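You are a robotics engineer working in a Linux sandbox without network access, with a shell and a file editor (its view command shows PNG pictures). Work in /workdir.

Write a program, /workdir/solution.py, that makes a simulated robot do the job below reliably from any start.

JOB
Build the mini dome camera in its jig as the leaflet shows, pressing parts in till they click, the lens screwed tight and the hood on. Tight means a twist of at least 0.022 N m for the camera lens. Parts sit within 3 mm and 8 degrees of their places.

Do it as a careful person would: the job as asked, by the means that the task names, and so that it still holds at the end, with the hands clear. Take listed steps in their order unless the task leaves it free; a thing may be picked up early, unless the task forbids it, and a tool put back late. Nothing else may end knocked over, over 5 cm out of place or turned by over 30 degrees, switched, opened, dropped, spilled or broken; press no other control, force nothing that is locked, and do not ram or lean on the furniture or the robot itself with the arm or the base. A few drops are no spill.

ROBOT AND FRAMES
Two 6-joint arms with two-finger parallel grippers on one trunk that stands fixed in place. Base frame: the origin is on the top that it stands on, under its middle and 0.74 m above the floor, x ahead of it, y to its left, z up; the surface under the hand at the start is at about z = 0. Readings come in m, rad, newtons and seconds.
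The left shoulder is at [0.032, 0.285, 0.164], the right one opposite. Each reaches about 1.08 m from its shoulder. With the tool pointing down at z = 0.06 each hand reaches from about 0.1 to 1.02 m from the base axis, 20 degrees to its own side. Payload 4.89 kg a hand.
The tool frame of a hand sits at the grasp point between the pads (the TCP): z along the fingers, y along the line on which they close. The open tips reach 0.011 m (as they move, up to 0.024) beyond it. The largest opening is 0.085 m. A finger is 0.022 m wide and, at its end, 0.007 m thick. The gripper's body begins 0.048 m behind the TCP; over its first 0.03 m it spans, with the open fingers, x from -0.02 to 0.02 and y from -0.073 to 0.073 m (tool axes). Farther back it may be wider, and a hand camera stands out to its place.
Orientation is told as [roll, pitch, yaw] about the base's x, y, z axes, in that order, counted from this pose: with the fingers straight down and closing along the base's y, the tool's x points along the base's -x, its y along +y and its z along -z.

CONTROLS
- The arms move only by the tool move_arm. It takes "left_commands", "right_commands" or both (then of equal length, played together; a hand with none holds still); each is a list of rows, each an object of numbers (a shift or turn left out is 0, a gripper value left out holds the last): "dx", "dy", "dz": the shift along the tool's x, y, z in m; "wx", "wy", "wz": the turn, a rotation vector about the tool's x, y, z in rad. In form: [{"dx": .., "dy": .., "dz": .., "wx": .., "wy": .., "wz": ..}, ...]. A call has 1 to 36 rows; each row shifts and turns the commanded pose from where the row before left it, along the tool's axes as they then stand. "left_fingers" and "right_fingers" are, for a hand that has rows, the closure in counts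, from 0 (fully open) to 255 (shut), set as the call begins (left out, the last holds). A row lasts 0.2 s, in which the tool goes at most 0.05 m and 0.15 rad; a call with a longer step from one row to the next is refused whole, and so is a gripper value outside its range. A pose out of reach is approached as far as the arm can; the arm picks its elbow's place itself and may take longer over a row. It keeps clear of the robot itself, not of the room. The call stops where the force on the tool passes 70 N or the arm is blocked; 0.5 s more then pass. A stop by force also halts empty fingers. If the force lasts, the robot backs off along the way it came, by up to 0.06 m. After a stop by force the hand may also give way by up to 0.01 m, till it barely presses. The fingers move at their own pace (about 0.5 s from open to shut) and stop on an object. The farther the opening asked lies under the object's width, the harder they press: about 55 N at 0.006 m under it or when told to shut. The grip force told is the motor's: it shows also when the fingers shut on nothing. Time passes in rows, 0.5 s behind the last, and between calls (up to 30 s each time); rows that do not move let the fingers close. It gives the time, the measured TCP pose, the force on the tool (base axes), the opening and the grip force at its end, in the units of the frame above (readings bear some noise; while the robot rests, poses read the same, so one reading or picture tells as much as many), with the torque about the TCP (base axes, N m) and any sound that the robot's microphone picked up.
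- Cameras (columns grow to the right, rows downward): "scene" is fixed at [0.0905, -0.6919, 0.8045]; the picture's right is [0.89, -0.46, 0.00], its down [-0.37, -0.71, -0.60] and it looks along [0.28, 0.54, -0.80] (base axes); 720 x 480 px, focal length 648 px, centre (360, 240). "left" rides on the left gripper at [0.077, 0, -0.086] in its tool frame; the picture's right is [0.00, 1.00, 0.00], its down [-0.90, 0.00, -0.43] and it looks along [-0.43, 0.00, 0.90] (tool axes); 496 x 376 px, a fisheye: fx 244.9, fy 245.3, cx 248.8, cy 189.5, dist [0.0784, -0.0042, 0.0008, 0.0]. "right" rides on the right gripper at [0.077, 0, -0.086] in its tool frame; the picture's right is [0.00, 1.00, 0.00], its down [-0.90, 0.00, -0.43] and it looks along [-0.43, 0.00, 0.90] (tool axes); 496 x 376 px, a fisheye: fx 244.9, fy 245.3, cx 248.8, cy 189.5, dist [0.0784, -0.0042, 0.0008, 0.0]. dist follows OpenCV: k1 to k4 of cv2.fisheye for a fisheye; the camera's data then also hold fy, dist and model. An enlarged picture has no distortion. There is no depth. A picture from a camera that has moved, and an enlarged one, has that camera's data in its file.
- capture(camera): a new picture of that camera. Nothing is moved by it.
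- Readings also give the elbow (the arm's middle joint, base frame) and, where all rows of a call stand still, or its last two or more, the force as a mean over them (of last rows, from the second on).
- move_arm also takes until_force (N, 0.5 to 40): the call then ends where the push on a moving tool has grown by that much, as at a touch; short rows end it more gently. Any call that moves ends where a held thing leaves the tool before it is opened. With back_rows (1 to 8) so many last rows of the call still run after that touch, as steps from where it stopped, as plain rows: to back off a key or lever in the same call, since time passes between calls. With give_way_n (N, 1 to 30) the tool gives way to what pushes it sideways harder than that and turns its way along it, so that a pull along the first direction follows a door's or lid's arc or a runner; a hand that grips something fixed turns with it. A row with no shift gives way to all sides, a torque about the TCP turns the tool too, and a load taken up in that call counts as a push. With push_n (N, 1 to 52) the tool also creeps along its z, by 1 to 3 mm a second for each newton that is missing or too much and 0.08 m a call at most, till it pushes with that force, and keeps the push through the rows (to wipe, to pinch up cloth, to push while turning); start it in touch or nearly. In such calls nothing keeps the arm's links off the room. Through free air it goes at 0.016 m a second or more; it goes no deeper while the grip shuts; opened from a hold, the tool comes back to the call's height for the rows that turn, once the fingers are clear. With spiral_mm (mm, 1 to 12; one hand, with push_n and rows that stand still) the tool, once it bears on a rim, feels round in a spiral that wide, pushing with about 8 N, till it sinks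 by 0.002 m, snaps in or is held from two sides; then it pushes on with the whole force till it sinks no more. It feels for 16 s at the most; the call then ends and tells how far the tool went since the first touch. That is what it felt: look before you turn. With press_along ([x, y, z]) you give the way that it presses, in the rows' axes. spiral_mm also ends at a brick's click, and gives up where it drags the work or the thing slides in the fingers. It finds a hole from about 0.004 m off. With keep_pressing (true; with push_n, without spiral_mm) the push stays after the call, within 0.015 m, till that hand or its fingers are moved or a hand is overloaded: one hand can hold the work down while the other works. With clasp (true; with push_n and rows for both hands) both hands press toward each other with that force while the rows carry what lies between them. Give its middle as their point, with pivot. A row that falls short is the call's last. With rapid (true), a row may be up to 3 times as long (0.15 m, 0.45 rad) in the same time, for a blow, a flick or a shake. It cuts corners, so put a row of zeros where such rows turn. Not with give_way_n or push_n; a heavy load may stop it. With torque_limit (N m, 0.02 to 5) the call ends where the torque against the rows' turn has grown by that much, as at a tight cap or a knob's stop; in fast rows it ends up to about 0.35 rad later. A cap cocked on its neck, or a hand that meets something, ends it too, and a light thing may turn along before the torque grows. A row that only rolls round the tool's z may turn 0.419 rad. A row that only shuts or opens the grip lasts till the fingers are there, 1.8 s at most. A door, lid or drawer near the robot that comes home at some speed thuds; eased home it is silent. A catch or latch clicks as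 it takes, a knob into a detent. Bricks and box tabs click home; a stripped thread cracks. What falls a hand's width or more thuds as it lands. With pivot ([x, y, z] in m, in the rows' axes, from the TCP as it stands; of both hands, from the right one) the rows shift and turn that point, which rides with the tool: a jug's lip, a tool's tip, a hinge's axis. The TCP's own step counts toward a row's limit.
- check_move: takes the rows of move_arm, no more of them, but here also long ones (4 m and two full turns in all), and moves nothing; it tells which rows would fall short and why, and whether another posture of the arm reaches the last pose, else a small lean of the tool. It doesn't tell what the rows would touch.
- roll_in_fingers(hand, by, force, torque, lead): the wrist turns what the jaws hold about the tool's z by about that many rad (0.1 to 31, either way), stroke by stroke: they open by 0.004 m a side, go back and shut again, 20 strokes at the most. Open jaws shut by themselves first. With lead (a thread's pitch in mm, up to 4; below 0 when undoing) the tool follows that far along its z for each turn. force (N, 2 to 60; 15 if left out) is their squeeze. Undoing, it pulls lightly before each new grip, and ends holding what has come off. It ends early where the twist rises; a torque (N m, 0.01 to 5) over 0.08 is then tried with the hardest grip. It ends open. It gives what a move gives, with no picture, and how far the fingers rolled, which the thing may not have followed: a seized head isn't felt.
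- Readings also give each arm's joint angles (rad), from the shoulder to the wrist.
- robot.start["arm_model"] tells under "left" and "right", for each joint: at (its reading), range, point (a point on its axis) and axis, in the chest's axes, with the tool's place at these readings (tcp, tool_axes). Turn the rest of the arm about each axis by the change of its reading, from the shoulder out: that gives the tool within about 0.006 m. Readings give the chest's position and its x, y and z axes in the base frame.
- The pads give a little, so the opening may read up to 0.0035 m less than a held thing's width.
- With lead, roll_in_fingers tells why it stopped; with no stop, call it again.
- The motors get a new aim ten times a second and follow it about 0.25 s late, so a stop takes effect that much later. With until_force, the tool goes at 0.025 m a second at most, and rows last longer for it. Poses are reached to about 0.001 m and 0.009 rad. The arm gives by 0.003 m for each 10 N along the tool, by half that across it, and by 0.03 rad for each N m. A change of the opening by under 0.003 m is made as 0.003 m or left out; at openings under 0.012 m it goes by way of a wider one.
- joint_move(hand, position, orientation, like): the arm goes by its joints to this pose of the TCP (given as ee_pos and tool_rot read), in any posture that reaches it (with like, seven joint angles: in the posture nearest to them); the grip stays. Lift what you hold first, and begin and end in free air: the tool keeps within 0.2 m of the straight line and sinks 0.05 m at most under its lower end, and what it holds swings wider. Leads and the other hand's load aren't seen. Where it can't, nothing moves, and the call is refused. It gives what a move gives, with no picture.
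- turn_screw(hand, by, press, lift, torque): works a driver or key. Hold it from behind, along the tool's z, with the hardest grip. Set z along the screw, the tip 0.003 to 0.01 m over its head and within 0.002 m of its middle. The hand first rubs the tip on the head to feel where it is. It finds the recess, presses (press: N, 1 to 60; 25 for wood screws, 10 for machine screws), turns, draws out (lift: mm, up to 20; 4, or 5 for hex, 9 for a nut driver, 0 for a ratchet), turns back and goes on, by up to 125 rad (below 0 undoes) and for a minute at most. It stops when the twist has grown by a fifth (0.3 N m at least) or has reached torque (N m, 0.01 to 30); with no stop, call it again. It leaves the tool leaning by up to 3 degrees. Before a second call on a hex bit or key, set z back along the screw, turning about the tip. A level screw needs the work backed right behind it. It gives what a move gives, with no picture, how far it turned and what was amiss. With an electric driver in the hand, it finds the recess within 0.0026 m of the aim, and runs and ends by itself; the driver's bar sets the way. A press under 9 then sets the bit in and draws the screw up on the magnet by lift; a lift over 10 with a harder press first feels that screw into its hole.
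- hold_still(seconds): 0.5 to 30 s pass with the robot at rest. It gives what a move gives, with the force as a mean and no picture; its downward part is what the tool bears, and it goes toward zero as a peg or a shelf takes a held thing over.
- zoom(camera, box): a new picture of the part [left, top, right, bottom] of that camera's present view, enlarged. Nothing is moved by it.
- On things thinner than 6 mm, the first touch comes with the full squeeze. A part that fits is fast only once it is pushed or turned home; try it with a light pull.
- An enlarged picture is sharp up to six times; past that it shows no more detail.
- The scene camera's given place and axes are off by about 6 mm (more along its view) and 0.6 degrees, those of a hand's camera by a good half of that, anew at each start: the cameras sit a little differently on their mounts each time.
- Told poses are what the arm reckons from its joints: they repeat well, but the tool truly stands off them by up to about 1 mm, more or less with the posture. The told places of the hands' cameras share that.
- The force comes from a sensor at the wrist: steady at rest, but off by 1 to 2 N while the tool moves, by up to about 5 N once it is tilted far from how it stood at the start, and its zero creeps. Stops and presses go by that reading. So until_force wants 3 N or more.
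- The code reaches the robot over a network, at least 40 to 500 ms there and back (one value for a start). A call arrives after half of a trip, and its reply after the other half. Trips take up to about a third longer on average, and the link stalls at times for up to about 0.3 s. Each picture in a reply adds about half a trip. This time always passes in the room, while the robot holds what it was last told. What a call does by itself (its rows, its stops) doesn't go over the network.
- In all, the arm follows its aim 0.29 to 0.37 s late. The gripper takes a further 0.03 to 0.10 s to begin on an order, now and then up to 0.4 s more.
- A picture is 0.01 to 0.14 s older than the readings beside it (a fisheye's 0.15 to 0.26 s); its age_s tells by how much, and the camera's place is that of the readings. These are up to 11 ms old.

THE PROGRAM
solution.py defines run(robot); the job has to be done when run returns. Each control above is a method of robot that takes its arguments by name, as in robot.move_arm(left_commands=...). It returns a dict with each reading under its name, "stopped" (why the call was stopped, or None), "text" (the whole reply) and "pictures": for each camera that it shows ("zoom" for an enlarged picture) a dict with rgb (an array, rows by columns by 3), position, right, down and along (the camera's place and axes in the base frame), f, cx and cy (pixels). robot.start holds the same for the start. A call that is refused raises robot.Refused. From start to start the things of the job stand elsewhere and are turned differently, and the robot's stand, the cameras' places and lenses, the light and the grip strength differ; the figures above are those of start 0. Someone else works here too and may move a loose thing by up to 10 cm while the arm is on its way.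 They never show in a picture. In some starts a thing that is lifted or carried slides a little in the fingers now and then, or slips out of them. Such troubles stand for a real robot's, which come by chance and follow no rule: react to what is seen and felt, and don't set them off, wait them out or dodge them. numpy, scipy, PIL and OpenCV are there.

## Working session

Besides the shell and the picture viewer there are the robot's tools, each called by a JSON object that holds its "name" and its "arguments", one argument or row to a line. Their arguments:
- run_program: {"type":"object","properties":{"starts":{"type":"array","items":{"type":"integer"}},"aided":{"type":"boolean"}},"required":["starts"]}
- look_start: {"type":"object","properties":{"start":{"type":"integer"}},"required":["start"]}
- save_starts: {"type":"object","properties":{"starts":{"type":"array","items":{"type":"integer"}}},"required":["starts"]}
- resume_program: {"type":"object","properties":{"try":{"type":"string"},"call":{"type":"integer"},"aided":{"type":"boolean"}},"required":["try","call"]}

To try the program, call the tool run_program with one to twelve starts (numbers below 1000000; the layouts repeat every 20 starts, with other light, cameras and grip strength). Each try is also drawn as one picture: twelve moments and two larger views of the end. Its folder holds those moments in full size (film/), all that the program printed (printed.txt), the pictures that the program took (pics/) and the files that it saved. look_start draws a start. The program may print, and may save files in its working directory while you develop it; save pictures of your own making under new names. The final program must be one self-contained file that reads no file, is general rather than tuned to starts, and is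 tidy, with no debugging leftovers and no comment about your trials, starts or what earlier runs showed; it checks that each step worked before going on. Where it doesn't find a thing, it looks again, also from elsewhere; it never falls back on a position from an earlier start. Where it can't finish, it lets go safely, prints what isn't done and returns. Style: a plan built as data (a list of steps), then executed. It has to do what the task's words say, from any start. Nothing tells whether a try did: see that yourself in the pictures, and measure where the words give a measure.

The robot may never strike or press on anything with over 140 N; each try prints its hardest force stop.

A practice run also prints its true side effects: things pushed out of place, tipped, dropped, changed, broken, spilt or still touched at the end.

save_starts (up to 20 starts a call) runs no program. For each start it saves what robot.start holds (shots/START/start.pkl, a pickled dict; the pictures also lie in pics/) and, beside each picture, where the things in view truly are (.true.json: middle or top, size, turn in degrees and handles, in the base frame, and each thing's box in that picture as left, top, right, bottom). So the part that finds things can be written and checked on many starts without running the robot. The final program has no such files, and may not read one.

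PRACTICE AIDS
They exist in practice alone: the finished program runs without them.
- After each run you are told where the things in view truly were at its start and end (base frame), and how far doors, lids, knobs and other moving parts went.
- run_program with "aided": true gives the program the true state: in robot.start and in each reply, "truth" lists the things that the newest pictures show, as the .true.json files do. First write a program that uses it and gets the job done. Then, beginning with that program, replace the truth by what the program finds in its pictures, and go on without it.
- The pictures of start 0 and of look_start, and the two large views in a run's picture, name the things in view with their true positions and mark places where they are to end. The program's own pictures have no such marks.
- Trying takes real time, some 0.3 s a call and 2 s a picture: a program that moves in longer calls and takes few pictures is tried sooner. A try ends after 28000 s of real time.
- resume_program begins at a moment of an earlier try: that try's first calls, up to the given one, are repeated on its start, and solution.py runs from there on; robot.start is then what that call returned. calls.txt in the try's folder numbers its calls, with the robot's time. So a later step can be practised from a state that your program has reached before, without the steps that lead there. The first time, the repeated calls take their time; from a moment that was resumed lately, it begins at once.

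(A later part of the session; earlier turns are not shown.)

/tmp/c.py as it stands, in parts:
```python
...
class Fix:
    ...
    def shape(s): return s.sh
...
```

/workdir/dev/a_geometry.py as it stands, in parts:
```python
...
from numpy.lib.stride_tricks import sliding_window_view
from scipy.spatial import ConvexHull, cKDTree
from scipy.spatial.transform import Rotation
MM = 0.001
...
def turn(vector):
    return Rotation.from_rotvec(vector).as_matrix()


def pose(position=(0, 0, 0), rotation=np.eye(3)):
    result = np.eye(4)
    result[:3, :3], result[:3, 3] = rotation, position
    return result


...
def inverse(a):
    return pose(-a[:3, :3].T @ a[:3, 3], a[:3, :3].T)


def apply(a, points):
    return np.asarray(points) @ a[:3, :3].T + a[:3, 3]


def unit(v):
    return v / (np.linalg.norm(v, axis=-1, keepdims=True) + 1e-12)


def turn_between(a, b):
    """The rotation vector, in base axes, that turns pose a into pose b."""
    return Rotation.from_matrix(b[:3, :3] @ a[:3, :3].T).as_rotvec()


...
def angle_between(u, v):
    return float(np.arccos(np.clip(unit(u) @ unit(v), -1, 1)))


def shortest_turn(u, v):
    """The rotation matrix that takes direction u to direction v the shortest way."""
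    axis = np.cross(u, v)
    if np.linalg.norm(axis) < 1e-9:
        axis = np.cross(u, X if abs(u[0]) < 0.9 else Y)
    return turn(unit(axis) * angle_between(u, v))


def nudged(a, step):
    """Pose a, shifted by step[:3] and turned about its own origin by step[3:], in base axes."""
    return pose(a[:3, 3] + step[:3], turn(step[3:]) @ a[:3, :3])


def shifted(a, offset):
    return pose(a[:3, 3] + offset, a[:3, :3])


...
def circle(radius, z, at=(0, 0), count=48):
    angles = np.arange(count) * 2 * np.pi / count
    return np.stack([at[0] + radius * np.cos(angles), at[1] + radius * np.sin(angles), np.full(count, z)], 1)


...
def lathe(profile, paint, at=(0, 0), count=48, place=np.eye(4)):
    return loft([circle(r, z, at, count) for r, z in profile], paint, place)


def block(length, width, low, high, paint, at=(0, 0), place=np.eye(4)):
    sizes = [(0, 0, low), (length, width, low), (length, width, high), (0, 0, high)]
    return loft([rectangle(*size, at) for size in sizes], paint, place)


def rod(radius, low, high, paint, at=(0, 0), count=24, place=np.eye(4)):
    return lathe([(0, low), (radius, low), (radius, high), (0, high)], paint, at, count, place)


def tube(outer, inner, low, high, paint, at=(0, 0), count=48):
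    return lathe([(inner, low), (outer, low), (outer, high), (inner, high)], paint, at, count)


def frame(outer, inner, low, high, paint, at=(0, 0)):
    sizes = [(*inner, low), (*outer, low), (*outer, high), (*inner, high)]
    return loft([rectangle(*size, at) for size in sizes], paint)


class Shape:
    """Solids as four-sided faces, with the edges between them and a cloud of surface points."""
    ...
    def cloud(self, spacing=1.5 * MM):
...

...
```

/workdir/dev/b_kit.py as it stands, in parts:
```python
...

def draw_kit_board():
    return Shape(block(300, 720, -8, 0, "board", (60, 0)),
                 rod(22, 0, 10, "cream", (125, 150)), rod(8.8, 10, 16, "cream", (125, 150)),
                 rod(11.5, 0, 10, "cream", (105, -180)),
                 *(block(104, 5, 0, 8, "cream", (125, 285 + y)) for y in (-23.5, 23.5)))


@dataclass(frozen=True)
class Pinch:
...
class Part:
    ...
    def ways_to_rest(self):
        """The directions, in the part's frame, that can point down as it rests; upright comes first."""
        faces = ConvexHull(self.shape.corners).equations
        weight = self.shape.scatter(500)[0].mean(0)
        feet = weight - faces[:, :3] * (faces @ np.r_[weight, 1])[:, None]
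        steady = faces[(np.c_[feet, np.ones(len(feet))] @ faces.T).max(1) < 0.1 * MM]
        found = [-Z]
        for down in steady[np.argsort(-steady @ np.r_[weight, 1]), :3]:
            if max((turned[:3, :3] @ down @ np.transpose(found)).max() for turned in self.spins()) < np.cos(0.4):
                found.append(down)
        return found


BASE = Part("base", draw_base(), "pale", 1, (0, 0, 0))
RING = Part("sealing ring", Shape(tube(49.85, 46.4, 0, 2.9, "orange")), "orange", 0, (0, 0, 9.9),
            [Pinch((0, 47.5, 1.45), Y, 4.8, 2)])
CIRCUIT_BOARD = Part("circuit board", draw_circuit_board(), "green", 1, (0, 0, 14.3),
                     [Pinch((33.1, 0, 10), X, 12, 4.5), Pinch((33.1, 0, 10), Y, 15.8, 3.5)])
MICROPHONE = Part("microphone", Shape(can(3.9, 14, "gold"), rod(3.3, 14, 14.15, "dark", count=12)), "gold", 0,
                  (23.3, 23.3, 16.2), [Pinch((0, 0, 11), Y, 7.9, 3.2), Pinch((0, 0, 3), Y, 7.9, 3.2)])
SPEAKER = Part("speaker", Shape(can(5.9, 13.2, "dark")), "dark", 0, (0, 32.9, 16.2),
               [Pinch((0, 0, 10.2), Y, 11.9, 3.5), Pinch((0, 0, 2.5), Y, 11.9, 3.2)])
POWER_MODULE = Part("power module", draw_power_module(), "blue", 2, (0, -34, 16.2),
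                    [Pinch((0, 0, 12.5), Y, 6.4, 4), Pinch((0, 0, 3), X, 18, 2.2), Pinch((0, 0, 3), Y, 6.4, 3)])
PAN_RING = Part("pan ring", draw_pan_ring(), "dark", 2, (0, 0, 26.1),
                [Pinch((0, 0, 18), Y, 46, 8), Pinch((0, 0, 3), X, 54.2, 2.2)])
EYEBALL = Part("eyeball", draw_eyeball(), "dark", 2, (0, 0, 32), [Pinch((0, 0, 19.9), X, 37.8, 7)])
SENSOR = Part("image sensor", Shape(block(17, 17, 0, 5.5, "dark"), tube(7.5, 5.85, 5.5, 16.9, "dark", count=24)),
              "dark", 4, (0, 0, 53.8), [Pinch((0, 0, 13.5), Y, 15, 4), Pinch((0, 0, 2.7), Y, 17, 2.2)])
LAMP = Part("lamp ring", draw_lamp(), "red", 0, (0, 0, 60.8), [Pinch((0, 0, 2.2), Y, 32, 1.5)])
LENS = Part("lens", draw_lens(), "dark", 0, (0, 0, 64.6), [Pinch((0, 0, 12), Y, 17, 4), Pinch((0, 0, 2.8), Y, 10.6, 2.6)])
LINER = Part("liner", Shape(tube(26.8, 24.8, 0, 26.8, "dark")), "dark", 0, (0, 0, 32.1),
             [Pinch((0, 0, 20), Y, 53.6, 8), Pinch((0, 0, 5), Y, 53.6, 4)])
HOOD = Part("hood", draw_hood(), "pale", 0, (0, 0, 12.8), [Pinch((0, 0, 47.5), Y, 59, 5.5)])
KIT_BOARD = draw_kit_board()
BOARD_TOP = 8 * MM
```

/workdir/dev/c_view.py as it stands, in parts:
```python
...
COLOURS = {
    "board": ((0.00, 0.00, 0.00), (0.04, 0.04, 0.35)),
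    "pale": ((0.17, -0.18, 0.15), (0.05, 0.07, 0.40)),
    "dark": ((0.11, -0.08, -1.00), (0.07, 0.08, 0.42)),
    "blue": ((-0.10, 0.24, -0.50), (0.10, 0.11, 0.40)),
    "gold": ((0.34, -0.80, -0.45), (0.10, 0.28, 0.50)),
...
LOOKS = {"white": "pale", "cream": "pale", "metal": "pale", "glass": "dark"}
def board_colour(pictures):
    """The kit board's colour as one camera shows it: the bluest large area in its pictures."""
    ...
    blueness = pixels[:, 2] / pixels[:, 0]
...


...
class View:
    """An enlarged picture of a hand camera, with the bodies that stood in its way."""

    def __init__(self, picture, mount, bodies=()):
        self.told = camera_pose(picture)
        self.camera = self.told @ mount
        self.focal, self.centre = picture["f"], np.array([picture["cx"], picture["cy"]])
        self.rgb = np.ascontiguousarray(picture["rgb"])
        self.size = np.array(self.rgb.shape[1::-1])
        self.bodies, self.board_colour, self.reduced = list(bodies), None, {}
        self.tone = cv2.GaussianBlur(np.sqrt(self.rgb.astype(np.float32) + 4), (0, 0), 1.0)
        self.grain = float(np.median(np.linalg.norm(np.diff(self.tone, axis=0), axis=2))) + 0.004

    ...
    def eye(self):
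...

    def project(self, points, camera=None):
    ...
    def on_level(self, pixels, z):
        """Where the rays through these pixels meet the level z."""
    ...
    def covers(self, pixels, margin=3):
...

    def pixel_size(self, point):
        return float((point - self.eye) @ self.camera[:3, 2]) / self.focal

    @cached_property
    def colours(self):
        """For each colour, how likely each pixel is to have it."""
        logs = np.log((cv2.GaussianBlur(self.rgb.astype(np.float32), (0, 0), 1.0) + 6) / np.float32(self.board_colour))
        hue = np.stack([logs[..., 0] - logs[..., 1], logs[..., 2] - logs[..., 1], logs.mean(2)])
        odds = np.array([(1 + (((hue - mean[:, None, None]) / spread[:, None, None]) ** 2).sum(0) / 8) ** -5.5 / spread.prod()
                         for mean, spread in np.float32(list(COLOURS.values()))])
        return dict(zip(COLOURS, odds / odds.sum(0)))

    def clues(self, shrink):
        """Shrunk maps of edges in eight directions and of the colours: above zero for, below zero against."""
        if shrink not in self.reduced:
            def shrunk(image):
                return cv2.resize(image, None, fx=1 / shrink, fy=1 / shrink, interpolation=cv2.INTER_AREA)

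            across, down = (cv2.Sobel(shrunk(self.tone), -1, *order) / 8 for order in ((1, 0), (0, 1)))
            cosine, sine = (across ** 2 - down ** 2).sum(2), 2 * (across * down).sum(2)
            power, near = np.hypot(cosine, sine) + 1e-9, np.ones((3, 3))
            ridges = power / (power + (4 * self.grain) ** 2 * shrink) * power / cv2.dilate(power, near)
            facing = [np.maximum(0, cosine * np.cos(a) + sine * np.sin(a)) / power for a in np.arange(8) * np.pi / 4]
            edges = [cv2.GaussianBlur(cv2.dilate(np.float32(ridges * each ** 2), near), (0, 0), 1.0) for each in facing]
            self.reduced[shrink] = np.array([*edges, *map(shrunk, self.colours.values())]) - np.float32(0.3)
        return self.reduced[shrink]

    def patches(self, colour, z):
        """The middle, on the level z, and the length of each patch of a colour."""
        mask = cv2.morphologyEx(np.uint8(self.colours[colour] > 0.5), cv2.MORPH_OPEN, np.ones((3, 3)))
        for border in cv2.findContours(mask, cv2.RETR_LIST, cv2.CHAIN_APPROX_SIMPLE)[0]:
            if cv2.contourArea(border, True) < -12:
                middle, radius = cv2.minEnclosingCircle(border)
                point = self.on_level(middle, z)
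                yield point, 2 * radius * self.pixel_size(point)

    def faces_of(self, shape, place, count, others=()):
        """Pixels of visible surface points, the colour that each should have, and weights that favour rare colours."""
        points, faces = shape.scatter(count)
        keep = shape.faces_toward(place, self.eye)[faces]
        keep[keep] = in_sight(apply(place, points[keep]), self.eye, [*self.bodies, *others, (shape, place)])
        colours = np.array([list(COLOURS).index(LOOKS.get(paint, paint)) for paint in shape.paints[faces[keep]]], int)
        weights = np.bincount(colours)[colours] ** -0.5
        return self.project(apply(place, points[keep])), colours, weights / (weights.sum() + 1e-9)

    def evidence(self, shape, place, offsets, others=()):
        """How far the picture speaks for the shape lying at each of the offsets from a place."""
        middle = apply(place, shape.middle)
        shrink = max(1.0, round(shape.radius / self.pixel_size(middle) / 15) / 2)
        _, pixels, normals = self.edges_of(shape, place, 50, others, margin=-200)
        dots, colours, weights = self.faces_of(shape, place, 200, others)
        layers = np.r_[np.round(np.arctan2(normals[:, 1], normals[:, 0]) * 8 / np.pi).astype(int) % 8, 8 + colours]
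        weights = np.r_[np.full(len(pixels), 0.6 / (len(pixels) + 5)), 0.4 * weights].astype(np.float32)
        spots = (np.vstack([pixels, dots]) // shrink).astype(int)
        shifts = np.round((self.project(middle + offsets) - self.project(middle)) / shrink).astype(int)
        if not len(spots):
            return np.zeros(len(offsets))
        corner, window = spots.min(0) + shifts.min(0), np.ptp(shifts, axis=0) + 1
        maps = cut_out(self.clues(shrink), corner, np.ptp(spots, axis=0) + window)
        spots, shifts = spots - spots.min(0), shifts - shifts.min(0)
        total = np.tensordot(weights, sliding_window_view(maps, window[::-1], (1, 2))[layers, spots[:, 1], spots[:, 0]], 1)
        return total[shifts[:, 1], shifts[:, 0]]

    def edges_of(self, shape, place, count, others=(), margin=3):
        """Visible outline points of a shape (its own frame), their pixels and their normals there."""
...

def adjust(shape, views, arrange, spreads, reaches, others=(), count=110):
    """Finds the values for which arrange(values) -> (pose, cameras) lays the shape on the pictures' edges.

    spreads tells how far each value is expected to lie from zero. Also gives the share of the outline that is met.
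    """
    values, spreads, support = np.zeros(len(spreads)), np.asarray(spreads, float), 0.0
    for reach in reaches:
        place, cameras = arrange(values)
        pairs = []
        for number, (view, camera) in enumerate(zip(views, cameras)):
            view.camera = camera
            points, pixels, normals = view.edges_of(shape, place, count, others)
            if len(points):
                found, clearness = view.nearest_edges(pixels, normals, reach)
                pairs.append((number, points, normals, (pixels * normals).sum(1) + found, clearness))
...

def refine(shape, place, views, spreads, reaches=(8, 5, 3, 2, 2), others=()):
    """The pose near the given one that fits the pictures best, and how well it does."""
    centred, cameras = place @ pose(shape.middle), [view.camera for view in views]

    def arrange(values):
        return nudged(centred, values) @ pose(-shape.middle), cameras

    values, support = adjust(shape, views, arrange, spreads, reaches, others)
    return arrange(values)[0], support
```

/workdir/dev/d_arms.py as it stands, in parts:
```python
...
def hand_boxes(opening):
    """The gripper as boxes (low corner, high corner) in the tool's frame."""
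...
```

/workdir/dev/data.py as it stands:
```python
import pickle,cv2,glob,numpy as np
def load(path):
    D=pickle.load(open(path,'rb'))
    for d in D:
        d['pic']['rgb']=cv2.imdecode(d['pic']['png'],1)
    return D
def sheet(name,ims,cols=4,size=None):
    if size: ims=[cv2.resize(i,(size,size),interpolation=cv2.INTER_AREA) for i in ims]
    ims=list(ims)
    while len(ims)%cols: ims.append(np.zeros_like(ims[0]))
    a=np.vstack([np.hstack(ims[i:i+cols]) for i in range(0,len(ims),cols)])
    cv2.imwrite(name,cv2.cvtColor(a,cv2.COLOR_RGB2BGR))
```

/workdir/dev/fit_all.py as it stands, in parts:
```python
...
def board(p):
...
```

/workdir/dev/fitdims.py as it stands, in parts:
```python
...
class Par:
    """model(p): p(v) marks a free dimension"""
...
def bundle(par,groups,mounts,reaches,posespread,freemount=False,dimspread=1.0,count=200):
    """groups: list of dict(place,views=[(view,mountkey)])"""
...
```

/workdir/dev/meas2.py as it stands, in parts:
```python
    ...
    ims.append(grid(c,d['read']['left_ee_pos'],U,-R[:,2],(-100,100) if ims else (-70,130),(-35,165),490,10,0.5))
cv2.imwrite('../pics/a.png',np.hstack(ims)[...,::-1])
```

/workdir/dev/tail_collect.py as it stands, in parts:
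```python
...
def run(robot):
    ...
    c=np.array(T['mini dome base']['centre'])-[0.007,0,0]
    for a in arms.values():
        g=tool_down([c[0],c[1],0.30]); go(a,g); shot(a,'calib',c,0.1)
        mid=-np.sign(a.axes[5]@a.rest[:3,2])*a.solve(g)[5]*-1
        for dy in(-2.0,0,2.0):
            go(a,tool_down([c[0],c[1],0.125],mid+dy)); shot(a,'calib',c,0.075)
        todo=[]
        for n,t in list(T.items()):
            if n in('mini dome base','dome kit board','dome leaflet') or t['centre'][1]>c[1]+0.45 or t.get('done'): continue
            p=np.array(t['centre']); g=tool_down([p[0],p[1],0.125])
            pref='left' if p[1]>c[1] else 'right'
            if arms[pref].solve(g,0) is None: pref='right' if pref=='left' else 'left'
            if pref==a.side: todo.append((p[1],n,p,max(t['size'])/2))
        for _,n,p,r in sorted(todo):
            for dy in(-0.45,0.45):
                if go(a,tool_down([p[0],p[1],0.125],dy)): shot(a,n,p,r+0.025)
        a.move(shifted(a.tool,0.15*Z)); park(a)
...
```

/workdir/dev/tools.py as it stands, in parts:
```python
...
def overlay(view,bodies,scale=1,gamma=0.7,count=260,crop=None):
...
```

View /workdir/pics/a.png

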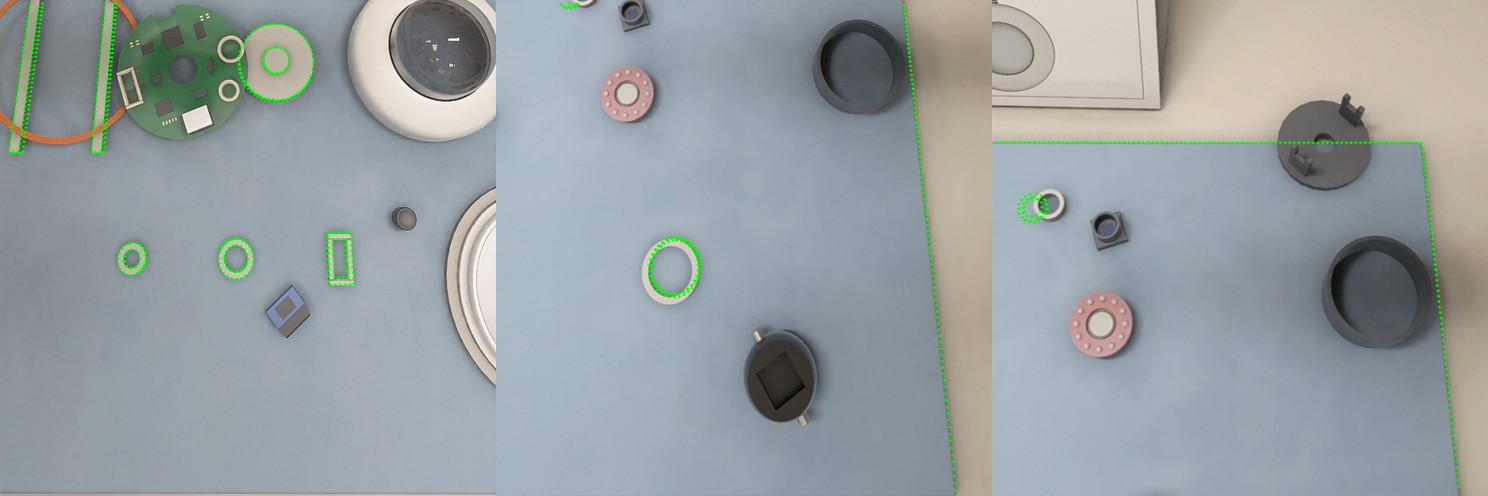

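```bash
cd /workdir/dev; python3 - <<'E'
s=open('b_kit.py').read()
a=s.index('def draw_kit_board'); b=s.index('@dataclass(frozen=True)')
s=s[:a]+'''def draw_stands():
    """What is fixed to the kit board, in the frame of the base."""
    holders = [(10, 6.8, 15, 175), (8, 4.7, 15, 235), (8.5, 5.5, 170, -145), (16, 12.4, 10, -210)]
    return Shape(rod(23.8, 0, 10, "cream", (125, 150)), rod(8.2, 10, 12.8, "cream", (125, 150)),
                 rod(11.5, 0, 10, "cream", (105, -180)), frame((26, 13.6), (19.5, 7.6), 0, 4, "cream", (15, 115)),
                 *(block(108, 6, 0, 8, "cream", (125, y)) for y in (260, 310)),
                 *(tube(outer, inner, 0, 4, "cream", (x, y), 24) for outer, inner, x, y in holders))


'''+s[b:]
s=s.replace('''KIT_BOARD = draw_kit_board()
''','''PARTS = (RING, CIRCUIT_BOARD, HOOD, LAMP, MICROPHONE, POWER_MODULE, LINER, PAN_RING, EYEBALL, SENSOR, LENS, SPEAKER)
KIT_BOARD = Shape(block(300, 720, -8, 0, "board", (60, 0)))
STANDS = draw_stands()
LEAFLET = Shape(block(305, 420, -0.5, 0, "white", (152.5, 0), pose(3.8 * Z, turn(-np.pi / 3 * Y))))
''')
s=s.replace('''"red", 0, (0, 0, 60.8)''','''"red", 12, (0, 0, 60.8)''')
s=s.replace('''        found = [-Z]
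        for down in steady[np.argsort(-steady @ np.r_[weight, 1]), :3]:
''','''        heights, found = -steady @ np.r_[weight, 1], [-Z]
        for down in steady[np.argsort(heights), :3][np.sort(heights) < 3.6 * heights.min()]:
''')
open('b_kit.py','w').write(s)
s=open('c_view.py').read()
s=s.replace('''        shrink = max(1.0, round(shape.radius / self.pixel_size(middle) / 15) / 2)
        _, pixels, normals = self.edges_of(shape, place, 50, others, margin=-200)
''','''        size = min(shape.radius, 55 * MM)
        shrink = max(1.0, round(size / self.pixel_size(middle) / 15) / 2)
        _, pixels, normals = self.edges_of(shape, place, 50 * shape.radius / size, others, margin=-200)
''')
s=s.replace('''def adjust(shape, views, arrange, spreads, reaches, others=(), count=110):''','''def adjust(shape, views, arrange, spreads, reaches, others=(), start=None, count=110):''')
s=s.replace('''    values, spreads, support = np.zeros(len(spreads)), np.asarray(spreads, float), 0.0
''','''    values, spreads, support = np.zeros(len(spreads)) if start is None else start, np.asarray(spreads, float), 0.0
''')
s=s.replace('''    def __init__(self, picture, mount, bodies=()):''','''    def __init__(self, picture, mount, bodies=(), board_colour=None):''')
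s=s.replace('''list(bodies), None, {}''','''list(bodies), board_colour, {}''')
a=s.index('    def patches('); b=s.index('    def faces_of(')
s=s[:a]+'''    def patches(self, colour, z):
        """The middle, on the level z, and the length of each patch that has a colour, or may have it under glare."""
        masks = [self.colours[colour] > 0.5] + [self.colours["board"] < 0.5] * (colour in ("dark", "pale"))
        for mask in masks:
            mask = cv2.morphologyEx(np.uint8(mask), cv2.MORPH_OPEN, np.ones((3, 3)))
            for border in cv2.findContours(mask, cv2.RETR_LIST, cv2.CHAIN_APPROX_SIMPLE)[0]:
                if cv2.contourArea(border, True) < -12:
                    middle, radius = cv2.minEnclosingCircle(border)
                    point = self.on_level(middle, z)
                    yield point, 2 * radius * self.pixel_size(point)

'''+s[b:]
a=s.index('def refine(')
s=s[:a]+'''def refine(shape, place, views, spreads, slack, others=()):
    """The pose that fits the pictures best, from one that is off by the slack at most, and its merit from 0 to 1."""
    centred, cameras = place @ pose(shape.middle), [view.camera for view in views]

    def arrange(values):
        return nudged(centred, values) @ pose(-shape.middle), cameras

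    reach = np.clip(slack / min(view.pixel_size(centred[:3, 3]) for view in views), 3, 25)
    values, support = adjust(shape, views, arrange, spreads, np.geomspace(reach, 2, 6), others)
    place, agreement, count = arrange(values)[0], 0.0, 1e-6
    for view in views:
        dots, colours, weights = view.faces_of(shape, place, 300, others)
        inside = view.covers(dots)
        columns, rows = dots[inside].astype(int).T
        agreement += weights[inside] @ view.colour_maps[colours[inside], rows, columns]
        count += weights[inside].sum()
    return place, (0.65 * support + 0.35 * agreement / count) * min(1.0, count / 0.5)


def lattice(span, step, heights=(0.0,)):
    side = np.arange(-span, span + step / 2, step)
    return np.stack(np.meshgrid(side, side, heights), -1).reshape(-1, 3)


def match(shape, guesses, offsets, views, spreads, others=(), tries=3):
    """The best pose, and its merit, among guesses that may each be shifted by one of the offsets."""
    ranked = []
    for place in guesses:
        near = [view for view in views if view.sees(apply(place, shape.middle))]
        if near:
            total = sum(view.evidence(shape, place, offsets, others) for view in near) / len(near)
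            total -= np.abs(offsets[:, 2])
            ranked.append((total.max(), shifted(place, offsets[total.argmax()]), near))
    ranked.sort(key=lambda entry: -entry[0])
    slack = 0.13 * min(shape.radius, 55 * MM)
    fits = [refine(shape, place, near, spreads, slack, others) for _, place, near in ranked[:tries]]
    return max(fits, key=lambda fit: fit[1], default=(None, 0.0))
'''
s=s.replace('''    def colours(self):
        """For each colour, how likely each pixel is to have it."""''','''    def colour_maps(self):
        """For each colour, how likely each pixel is to have it."""''')
s=s.replace('''        return dict(zip(COLOURS, odds / odds.sum(0)))''','''        return odds / odds.sum(0)''')
s=s.replace('''*map(shrunk, self.colours.values())''','''*map(shrunk, self.colour_maps)''')
s=s.replace('''        masks = [self.colours[colour] > 0.5] + [self.colours["board"] < 0.5] * (colour in ("dark", "pale"))
''','''        maps = dict(zip(COLOURS, self.colour_maps))
        masks = [maps[colour] > 0.5] + [maps["board"] < 0.5] * (colour in ("dark", "pale"))
''')
s=s.replace('''    def pixel_size(self, point):''','''    def sees(self, point, margin=0):
        return self.pixel_size(point) > 0 and bool(self.covers(self.project(point), margin))

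    def pixel_size(self, point):''')
open('c_view.py','w').write(s)
E
cat > e_bench.py <<'E'


# ---------------------------------------------------------------- finding things

RESTING = (3 * MM, 3 * MM, 3 * MM, 0.12, 0.12, 0.2)   # how far a fit may stray from its guess
LEVEL = (3 * MM, 3 * MM, 0.3 * MM, 0.002, 0.002, 0.1)
FOUND, SURE = 0.5, 0.68                               # merits


def resting_turns(part, attitudes):
    """The different looks of a part in these attitudes, as rotation matrices."""
    for down in attitudes:
        axial = abs(down[2]) > 0.99
        span = 2 * np.pi if not axial else 2 * np.pi / part.symmetry if part.symmetry else 0.1
        for yaw in np.arange(0, span - 0.01, np.pi / 12):
            yield turn(yaw * Z) @ shortest_turn(down, -Z)


def leaning_turns(part):
    leans = [turn(lean * unit(way)) for lean in (0.2, 0.38) for way in circle(1, 0, count=8)]
    return [lean @ upright for lean in leans for upright in resting_turns(part, part.attitudes[:1])]


class Bench:
    """What is known to lie where."""

    def __init__(self):
        self.places = {}
        self.fitted = [BASE]
        self.board = self.leaflet = None
        self.stands = np.empty((0, 3))

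    def ground(self, points):
        """The height of the table or the kit board under the points."""
        if self.board is None:
            return np.full(np.shape(points)[:-1], BOARD_TOP)
        local = apply(inverse(self.board), points) - KIT_BOARD.middle
        return BOARD_TOP * (np.abs(local[..., :2]) < KIT_BOARD.corners.max(0)[:2] - KIT_BOARD.middle[:2] + MM).all(-1)

    def behind_leaflet(self, points, beside=5 * MM):
        """How deep the points lie in the space that the leaning leaflet takes."""
        local = apply(inverse(self.leaflet), points)
        depth = local @ np.array([np.sin(np.pi / 3), 0, -np.cos(np.pi / 3)]) + 2 * MM
        width, top = LEAFLET.corners.max(0)[1:]
        return np.minimum(np.minimum(depth, top - local[..., 2]), width + beside - np.abs(local[..., 1]))

    def bodies(self, without=()):
        return [(part.shape, place) for part, place in self.places.items() if part not in without]

    def resting(self, part, rotation, point):
        """The pose of a part that rests, turned so, with its middle over a point."""
        beneath = self.stands[np.linalg.norm(self.stands[:, :2] - point[:2], axis=1) < 0.55 * part.shape.radius]
        level = max([self.ground(point), *beneath[:, 2]])
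        middle = rotation @ part.shape.middle
        return pose([*(point - middle)[:2], level - (part.shape.corners @ rotation[2]).min()], rotation)

    def taken(self, point, part):
        """Whether another known thing explains what shows at a point."""
        return (self.leaflet is not None and self.behind_leaflet(point, 0) > 0) or any(
            np.linalg.norm((apply(place, other.shape.middle) - point)[:2]) < 0.5 * other.shape.radius
            for other, place in self.places.items()
            if other is not part and other is not RING and other.shape.radius > 0.9 * part.shape.radius)

    def clues_to(self, part, views):
        """Points where patches of the part's colour and size show."""
        points, size = [], 2 * part.shape.radius
        low = 0.5 if part.paint in ("dark", "pale") else 0.3
        for view in views:
            for colour in {LOOKS.get(paint, paint) for paint in part.shape.paints} if part is HOOD else [part.paint]:
                for point, length in view.patches(colour, BOARD_TOP + 0.7 * part.shape.middle[2]):
                    if low * size < length < 1.35 * size and not self.taken(point, part):
                        points.append((abs(np.log(length / (0.9 * size))), point))
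        chosen = []
        for _, point in sorted(points, key=lambda entry: entry[0]):
            if all(np.linalg.norm(point - other) > 0.25 * size for other in chosen):
                chosen.append(point)
        return chosen

    def find(self, part, views, points, thorough):
        """The part's best pose near one of the points, and its merit."""
        radius = part.shape.radius
        offsets = lattice(0.6 * radius + 3 * MM, radius / 20, np.arange(-8 * MM, 13 * MM, max(2 * MM, radius / 12)))
        others = self.bodies(without=[part])
        rounds = [resting_turns(part, part.attitudes[:4])]
        if thorough:
            rounds += [resting_turns(part, part.attitudes[4:]), leaning_turns(part) if part is RING else []]
        best = (None, 0.0)
        for rotations in rounds:
            rotations = list(rotations)
            for point in points:
                guesses = [self.resting(part, rotation, point) for rotation in rotations]
                best = max(best, match(part.shape, guesses, offsets, views, RESTING, others), key=lambda fit: fit[1])
            if best[1] > SURE:
                break
        return best

    def find_base(self, views):
        upright = list(resting_turns(BASE, [-Z]))
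        fits = [match(BASE.shape, [self.resting(BASE, rotation, point) for rotation in upright],
                      lattice(40 * MM, 2 * MM), views, LEVEL) for point in self.clues_to(BASE, views)]
        return max(fits, key=lambda fit: fit[1], default=(None, 0.0))

    def find_fixtures(self, views):
        base = self.places[BASE]
        values, _ = adjust(KIT_BOARD, views, lambda values: (nudged(base, values), [view.camera for view in views]),
                           LEVEL, (16, 10, 6, 3), count=500)
        self.board = nudged(base, values)
        self.stands = apply(self.board, STANDS.cloud())
        guess = self.board @ pose([235 * MM, 0, -BOARD_TOP])
        offsets = lattice(0.12, 2 * MM) @ self.board[:3, :3].T
        offsets = offsets[np.abs(offsets @ self.board[:3, 0]) < 25 * MM]
        total = sum(view.evidence(LEAFLET, guess, offsets) for view in views)
        self.leaflet = refine(LEAFLET, shifted(guess, offsets[total.argmax()]), views, LEVEL, 4 * MM)[0]


def fit_mount(views, base):
    """How a camera really sits on its hand, from its pictures of the base; also the base's pose and the fit's support."""
    spreads = np.array([5 * MM, 5 * MM, 0.2 * MM, 1e-4, 1e-4, 0.05] + [3.5 * MM] * 3 + [0.005] * 3)
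    offsets, middle = lattice(25 * MM, 0.5 * MM), apply(base, BASE.shape.middle)
    spots = [view.project(middle + offsets[view.evidence(BASE.shape, base, offsets).argmax()]) for view in views]

    def arrange(values):
        return nudged(base, values[:6]), [view.told @ nudged(np.eye(4), values[6:]) for view in views]

    def misses(values):
        place, cameras = arrange(values)
        pixels = [view.project(apply(place, BASE.shape.middle), camera) for view, camera in zip(views, cameras)]
        return np.r_[np.ravel(np.subtract(pixels, spots)) / 2, values / spreads]

    rough = least_squares(misses, np.zeros(12), x_scale=spreads).x
    values, support = adjust(BASE.shape, views, arrange, spreads, (6, 5, 4, 3, 3, 2, 2), start=rough, count=150)
    return nudged(np.eye(4), values[6:]), nudged(base, values[:6]), support
E
sed -i 's/^from scipy.spatial import ConvexHull/from scipy.optimize import least_squares\nfrom scipy.spatial import ConvexHull/' a_geometry.py
cat >> tools.py <<'E'
NAME={BASE:'mini dome base',RING:'sealing ring',CIRCUIT_BOARD:'round circuit board',MICROPHONE:'microphone',SPEAKER:'speaker',POWER_MODULE:'power module',PAN_RING:'pan ring',EYEBALL:'camera eyeball',SENSOR:'image sensor',LAMP:'infrared lamp ring',LENS:'camera lens',LINER:'dome liner',HOOD:'mini dome hood'}
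def fingers(tool,opening):
    return [(Shape(*(block(*(h-l)[:2],l[2],h[2],'dark',(l+h)[:2]/2) for l,h in hand_boxes(opening)[:6]/MM)),tool)]
E
cat > t_survey.py.txt <<'E'
from tools import *
MO=pickle.load(open('mounts008.pkl','rb'))
for s in map(int,sys.argv[1:]):
    D=load(f'../runs/008_start{s}/data.pkl'); T=next(d for d in D if d['tag']=='calib')['truth']; t0=time.time()
    ref={h:board_colour([d['pic']['rgb'] for d in D if d['hand']==h and d['tag']=='survey']) for h in('left','right')}
    for d in D: d['v']=View(d['pic'],np.eye(4),fingers(d['tool'],d['opening']),ref[d['hand']])
    S=[d['v'] for d in D if d['tag']=='survey']; b=Bench(); base,m=b.find_base(S); txt=f'{s} base {m:.2f} {time.time()-t0:.0f}s'
    for h in ref:
        mount,base2,su=fit_mount([d['v'] for d in D if d['tag']=='calib' and d['hand']==h],base)
        txt+=f' {h} {su:.2f} dm {((mount-MO[s][h])[:3,3]*1000).round(1)} {(turn_between(mount,MO[s][h])*1000).round(1)}'
        for d in D:
            if d['hand']==h: d['v'].camera=d['v'].told@mount
    b.places[BASE]=base2; b.find_fixtures(S)
    print(txt,'leaf',((apply(b.leaflet,[0.094,0,0])-T['dome leaflet']['centre'])[:2]*1000).round(),'yaw',turn_between(np.eye(4),b.board)[2].round(4))
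    txt=''
    for p in PARTS:
        t0=time.time(); pts=b.clues_to(p,S); pl,m=b.find(p,S,pts,False); e=-1
        if pl is not None: e=np.linalg.norm(apply(pl,p.shape.middle)-T[NAME[p]]['centre'])*1000
        if m>0.4: b.places[p]=pl
        txt+=f" {p.name.split()[-1][:4]}[{len(pts)}] {m:.2f} {e:.0f}{'!!' if e>9 or e<0 else ''} {time.time()-t0:.0f}s;"
    print('  ',txt); txt=''
    for p in PARTS:
        ds=[d for d in D if d['tag']==NAME[p]]
        if len(ds)<2: continue
        vs=[d['v'] for d in ds]; t0=time.time(); pts=b.clues_to(p,vs); pl,m=b.find(p,vs,pts,True); t=ds[-1]['truth'][NAME[p]]
        e=-1 if pl is None else np.linalg.norm(apply(pl,p.shape.middle)-t['centre'])*1000
        txt+=f" {p.name.split()[-1][:4]}[{len(pts)}] {m:.2f} {e:.1f} t{0 if pl is None else np.degrees(angle_between(pl[:3,2],Z)):.0f}/{t.get('tilt')} {time.time()-t0:.0f}s;"
    print('  ',txt)
E
mv t_survey.py.txt test_survey.py; export OMP_NUM_THREADS=1 OPENBLAS_NUM_THREADS=1; (python3 test_survey.py 100 103 > /tmp/o1 2>&1 & python3 test_survey.py 116 112 > /tmp/o2 2>&1; wait); cat /tmp/o1 /tmp/o2
```

```text
100 base 0.85 3s left 0.80 dm [-0.1 -0.1  0.3] [-0.2 -0.4  0. ] right 0.84 dm [ 0.1 -0.1  0.2] [ 0.1  0.6 -0.6] leaf [-24.   2.] yaw 0.0009
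    ring[2] 0.87 1 0s; boar[3] 0.80 1 1s; hood[4] 0.82 2 1s; ring[1] 0.93 1 0s; micr[1] 0.75 1 0s; modu[10] 0.82 1 4s; line[13] 0.82 2 3s; ring[11] 0.67 3 3s; eyeb[15] 0.61 1 9s; sens[20] 0.71 3 9s; lens[19] 0.78 1 8s; spea[18] 0.84 111!! 10s;
    ring[1] 0.90 0.5 t0/0 0s; boar[1] 0.76 0.6 t0/0 0s; hood[3] 0.69 1.8 t0/0 1s; ring[1] 0.82 1.9 t180/0 0s; micr[1] 0.77 0.2 t90/90 0s; modu[1] 0.76 1.0 t92/90 1s; ring[2] 0.79 1.3 t0/0 1s; eyeb[1] 0.65 0.8 t1/0 3s; sens[4] 0.77 1.0 t1/0 1s; lens[2] 0.72 0.8 t1/0 1s; spea[2] 0.73 0.5 t0/0 1s;
Traceback (most recent call last):
  File "/workdir/dev/test_survey.py", line 13, in <module>
    b.places[BASE]=base2; b.find_fixtures(S)
                          ~~~~~~~~~~~~~~~^^^
  File "/workdir/dev/e_bench.py", line 112, in find_fixtures
    total = sum(view.evidence(LEAFLET, guess, offsets) for view in views)
  File "/workdir/dev/e_bench.py", line 112, in <genexpr>
    total = sum(view.evidence(LEAFLET, guess, offsets) for view in views)
                ~~~~~~~~~~~~~^^^^^^^^^^^^^^^^^^^^^^^^^
  File "/workdir/dev/c_view.py", line 142, in evidence
    maps = cut_out(self.clues(shrink), corner, np.ptp(spots, axis=0) + window)
  File "/workdir/dev/c_view.py", line 34, in cut_out
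    window = np.zeros((len(maps), *size[::-1]), np.float32)
numpy._core._exceptions._ArrayMemoryError: Unable to allocate 50.6 GiB for an array with shape (16, 26155, 32471) and data type float32
116 base 0.69 4s left 0.82 dm [ 0.  -0.6  2. ] [-0.5 -0.1  0.1] right 0.83 dm [-0.1  0.  -0. ] [ 0.2 -0.2 -0.1] leaf [-2.  0.] yaw -0.0001
    ring[2] 0.54 3 0s; boar[2] 0.79 2 1s; hood[7] 0.73 2 2s; ring[1] 0.86 2 0s; micr[1] 0.79 1 0s; modu[1] 0.80 2 1s; line[9] 0.57 3 3s; ring[8] 0.67 4 3s; eyeb[5] 0.52 5 4s; sens[16] 0.78 75!! 7s; lens[18] 0.81 316!! 8s; spea[19] 0.80 1 10s;
    ring[1] 0.91 1.2 t22/22 0s; boar[1] 0.80 1.1 t6/6 0s; hood[1] 0.71 1.4 t2/0 0s; ring[1] 0.82 1.4 t179/0 0s; micr[1] 0.78 1.0 t91/90 0s; modu[1] 0.56 3.6 t93/97 1s; line[1] 0.77 0.8 t0/0 0s; ring[1] 0.53 2.4 t8/16 0s; eyeb[1] 0.70 0.6 t51/50 4s; sens[2] 0.74 0.4 t1/0 1s; lens[4] 0.75 0.3 t0/0 2s; spea[2] 0.74 0.9 t3/0 1s;
112 base 0.80 5s left 0.79 dm [-0.   0.1 -0.2] [-0.2 -0.1 -0.3] right 0.82 dm [-0.1 -0.1  0.1] [ 0.6 -0.  -0.2] leaf [-25.   4.] yaw 0.0003
    ring[2] 0.86 3 0s; boar[1] 0.82 1 0s; hood[10] 0.74 2 2s; ring[10] 0.85 3 2s; micr[1] 0.72 1 0s; modu[1] 0.86 2 0s; line[13] 0.68 4 3s; ring[10] 0.76 1 3s; eyeb[13] 0.77 398!! 8s; sens[20] 0.75 240!! 9s; lens[18] 0.79 1 8s; spea[16] 0.76 1 9s;
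    ring[1] 0.89 1.3 t180/0 0s; boar[1] 0.64 1.5 t0/0 0s; hood[1] 0.67 1.3 t0/0 0s; ring[1] 0.79 1.5 t179/0 0s; micr[1] 0.70 0.5 t90/90 0s; line[1] 0.74 0.9 t0/0 0s; eyeb[3] 0.59 0.7 t50/50 9s; sens[2] 0.72 0.4 t1/0 1s; lens[4] 0.63 0.6 t3/0 2s; spea[0] 0.00 -1.0 t0/0 0s;
```

```bash
cd /workdir/dev; export OMP_NUM_THREADS=1 OPENBLAS_NUM_THREADS=1; cat >> tools.py <<'E'
def prep(s):
    MO=pickle.load(open('/workdir/dev/mounts008.pkl','rb'))
    D=load(f'/workdir/runs/008_start{s}/data.pkl')
    ref={h:board_colour([d['pic']['rgb'] for d in D if d['hand']==h and d['tag']=='survey']) for h in('left','right')}
    for d in D: d['v']=View(d['pic'],MO[s][d['hand']],fingers(d['tool'],d['opening']),ref[d['hand']])
    return D
E
python3 - <<'E'
from tools import *
from fitdims import Par,bundle
P=pickle.load(open('poses008.pkl','rb')); ims=[]; G=[]; mounts={}
def lamp(p):
    return Shape(tube(16,7.95,0,4,'red'),*[lathe([(0,4),(p(1.5,'r'),4),(p(1.5,'r'),p(4.8,'z')),(p(.9,'r2'),p(5.6,'z2')),(0,p(5.6,'z2'))],'metal',at[:2],8) for at in circle(p(12.2,'R'),0,count=12)])
for s in (100,112,116):
    D=prep(s); n='infrared lamp ring'; vs=[d['v'] for d in D if d['tag']==n]
    pl=P[s,n][0]; pl=pose(pl[:3,3])
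    if s==100: ims.append(overlay(vs[0],[(LAMP.shape,pl)],3,crop=1.1,count=200))
    for v in vs: mounts[id(v)]=inverse(v.told)@v.camera
    G.append(dict(place=pl,views=[(v,id(v)) for v in vs]))
    if s==112:
        ims+=[d['v'].rgb[::-1,::-1] for d in D if d['tag']=='speaker'][:1]
        b=Bench(); S=[d['v'] for d in D if d['tag']=='survey']; b.places[BASE]=P[s,'mini dome base'][0]; b.board=b.places[BASE]
        for p in (EYEBALL,SENSOR):
            pl,m=b.find(p,S,b.clues_to(p,S),False); v=[v for v in S if v.sees(pl[:3,3])][0]; ims.append(overlay(v,[(p.shape,pl)],3,crop=3,count=60))
    if s==116:
        b=Bench(); b.places[BASE]=P[s,'mini dome base'][0]; b.board=b.places[BASE]
        vs=[d['v'] for d in D if d['tag']=='power module']; pl,m=b.find(POWER_MODULE,vs,b.clues_to(POWER_MODULE,vs),True); ims+=[overlay(v,[(POWER_MODULE.shape,pl)],2,crop=1.5,count=100) for v in vs]
par=Par(lamp); bundle(par,G,mounts,[8,6,4,3,2,2],[.001,.001,.001,1e-4,1e-4,.2]); print([turn_between(np.eye(4),g['place'])[2].round(3) for g in G])
sheet('../pics/a.png',ims,3,400)
E
```

```text
support 0.747 R=12.62 r=1.68 z=4.82 r2=1.81 z2=5.03
[np.float64(0.001), np.float64(0.002), np.float64(-0.001)]
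```

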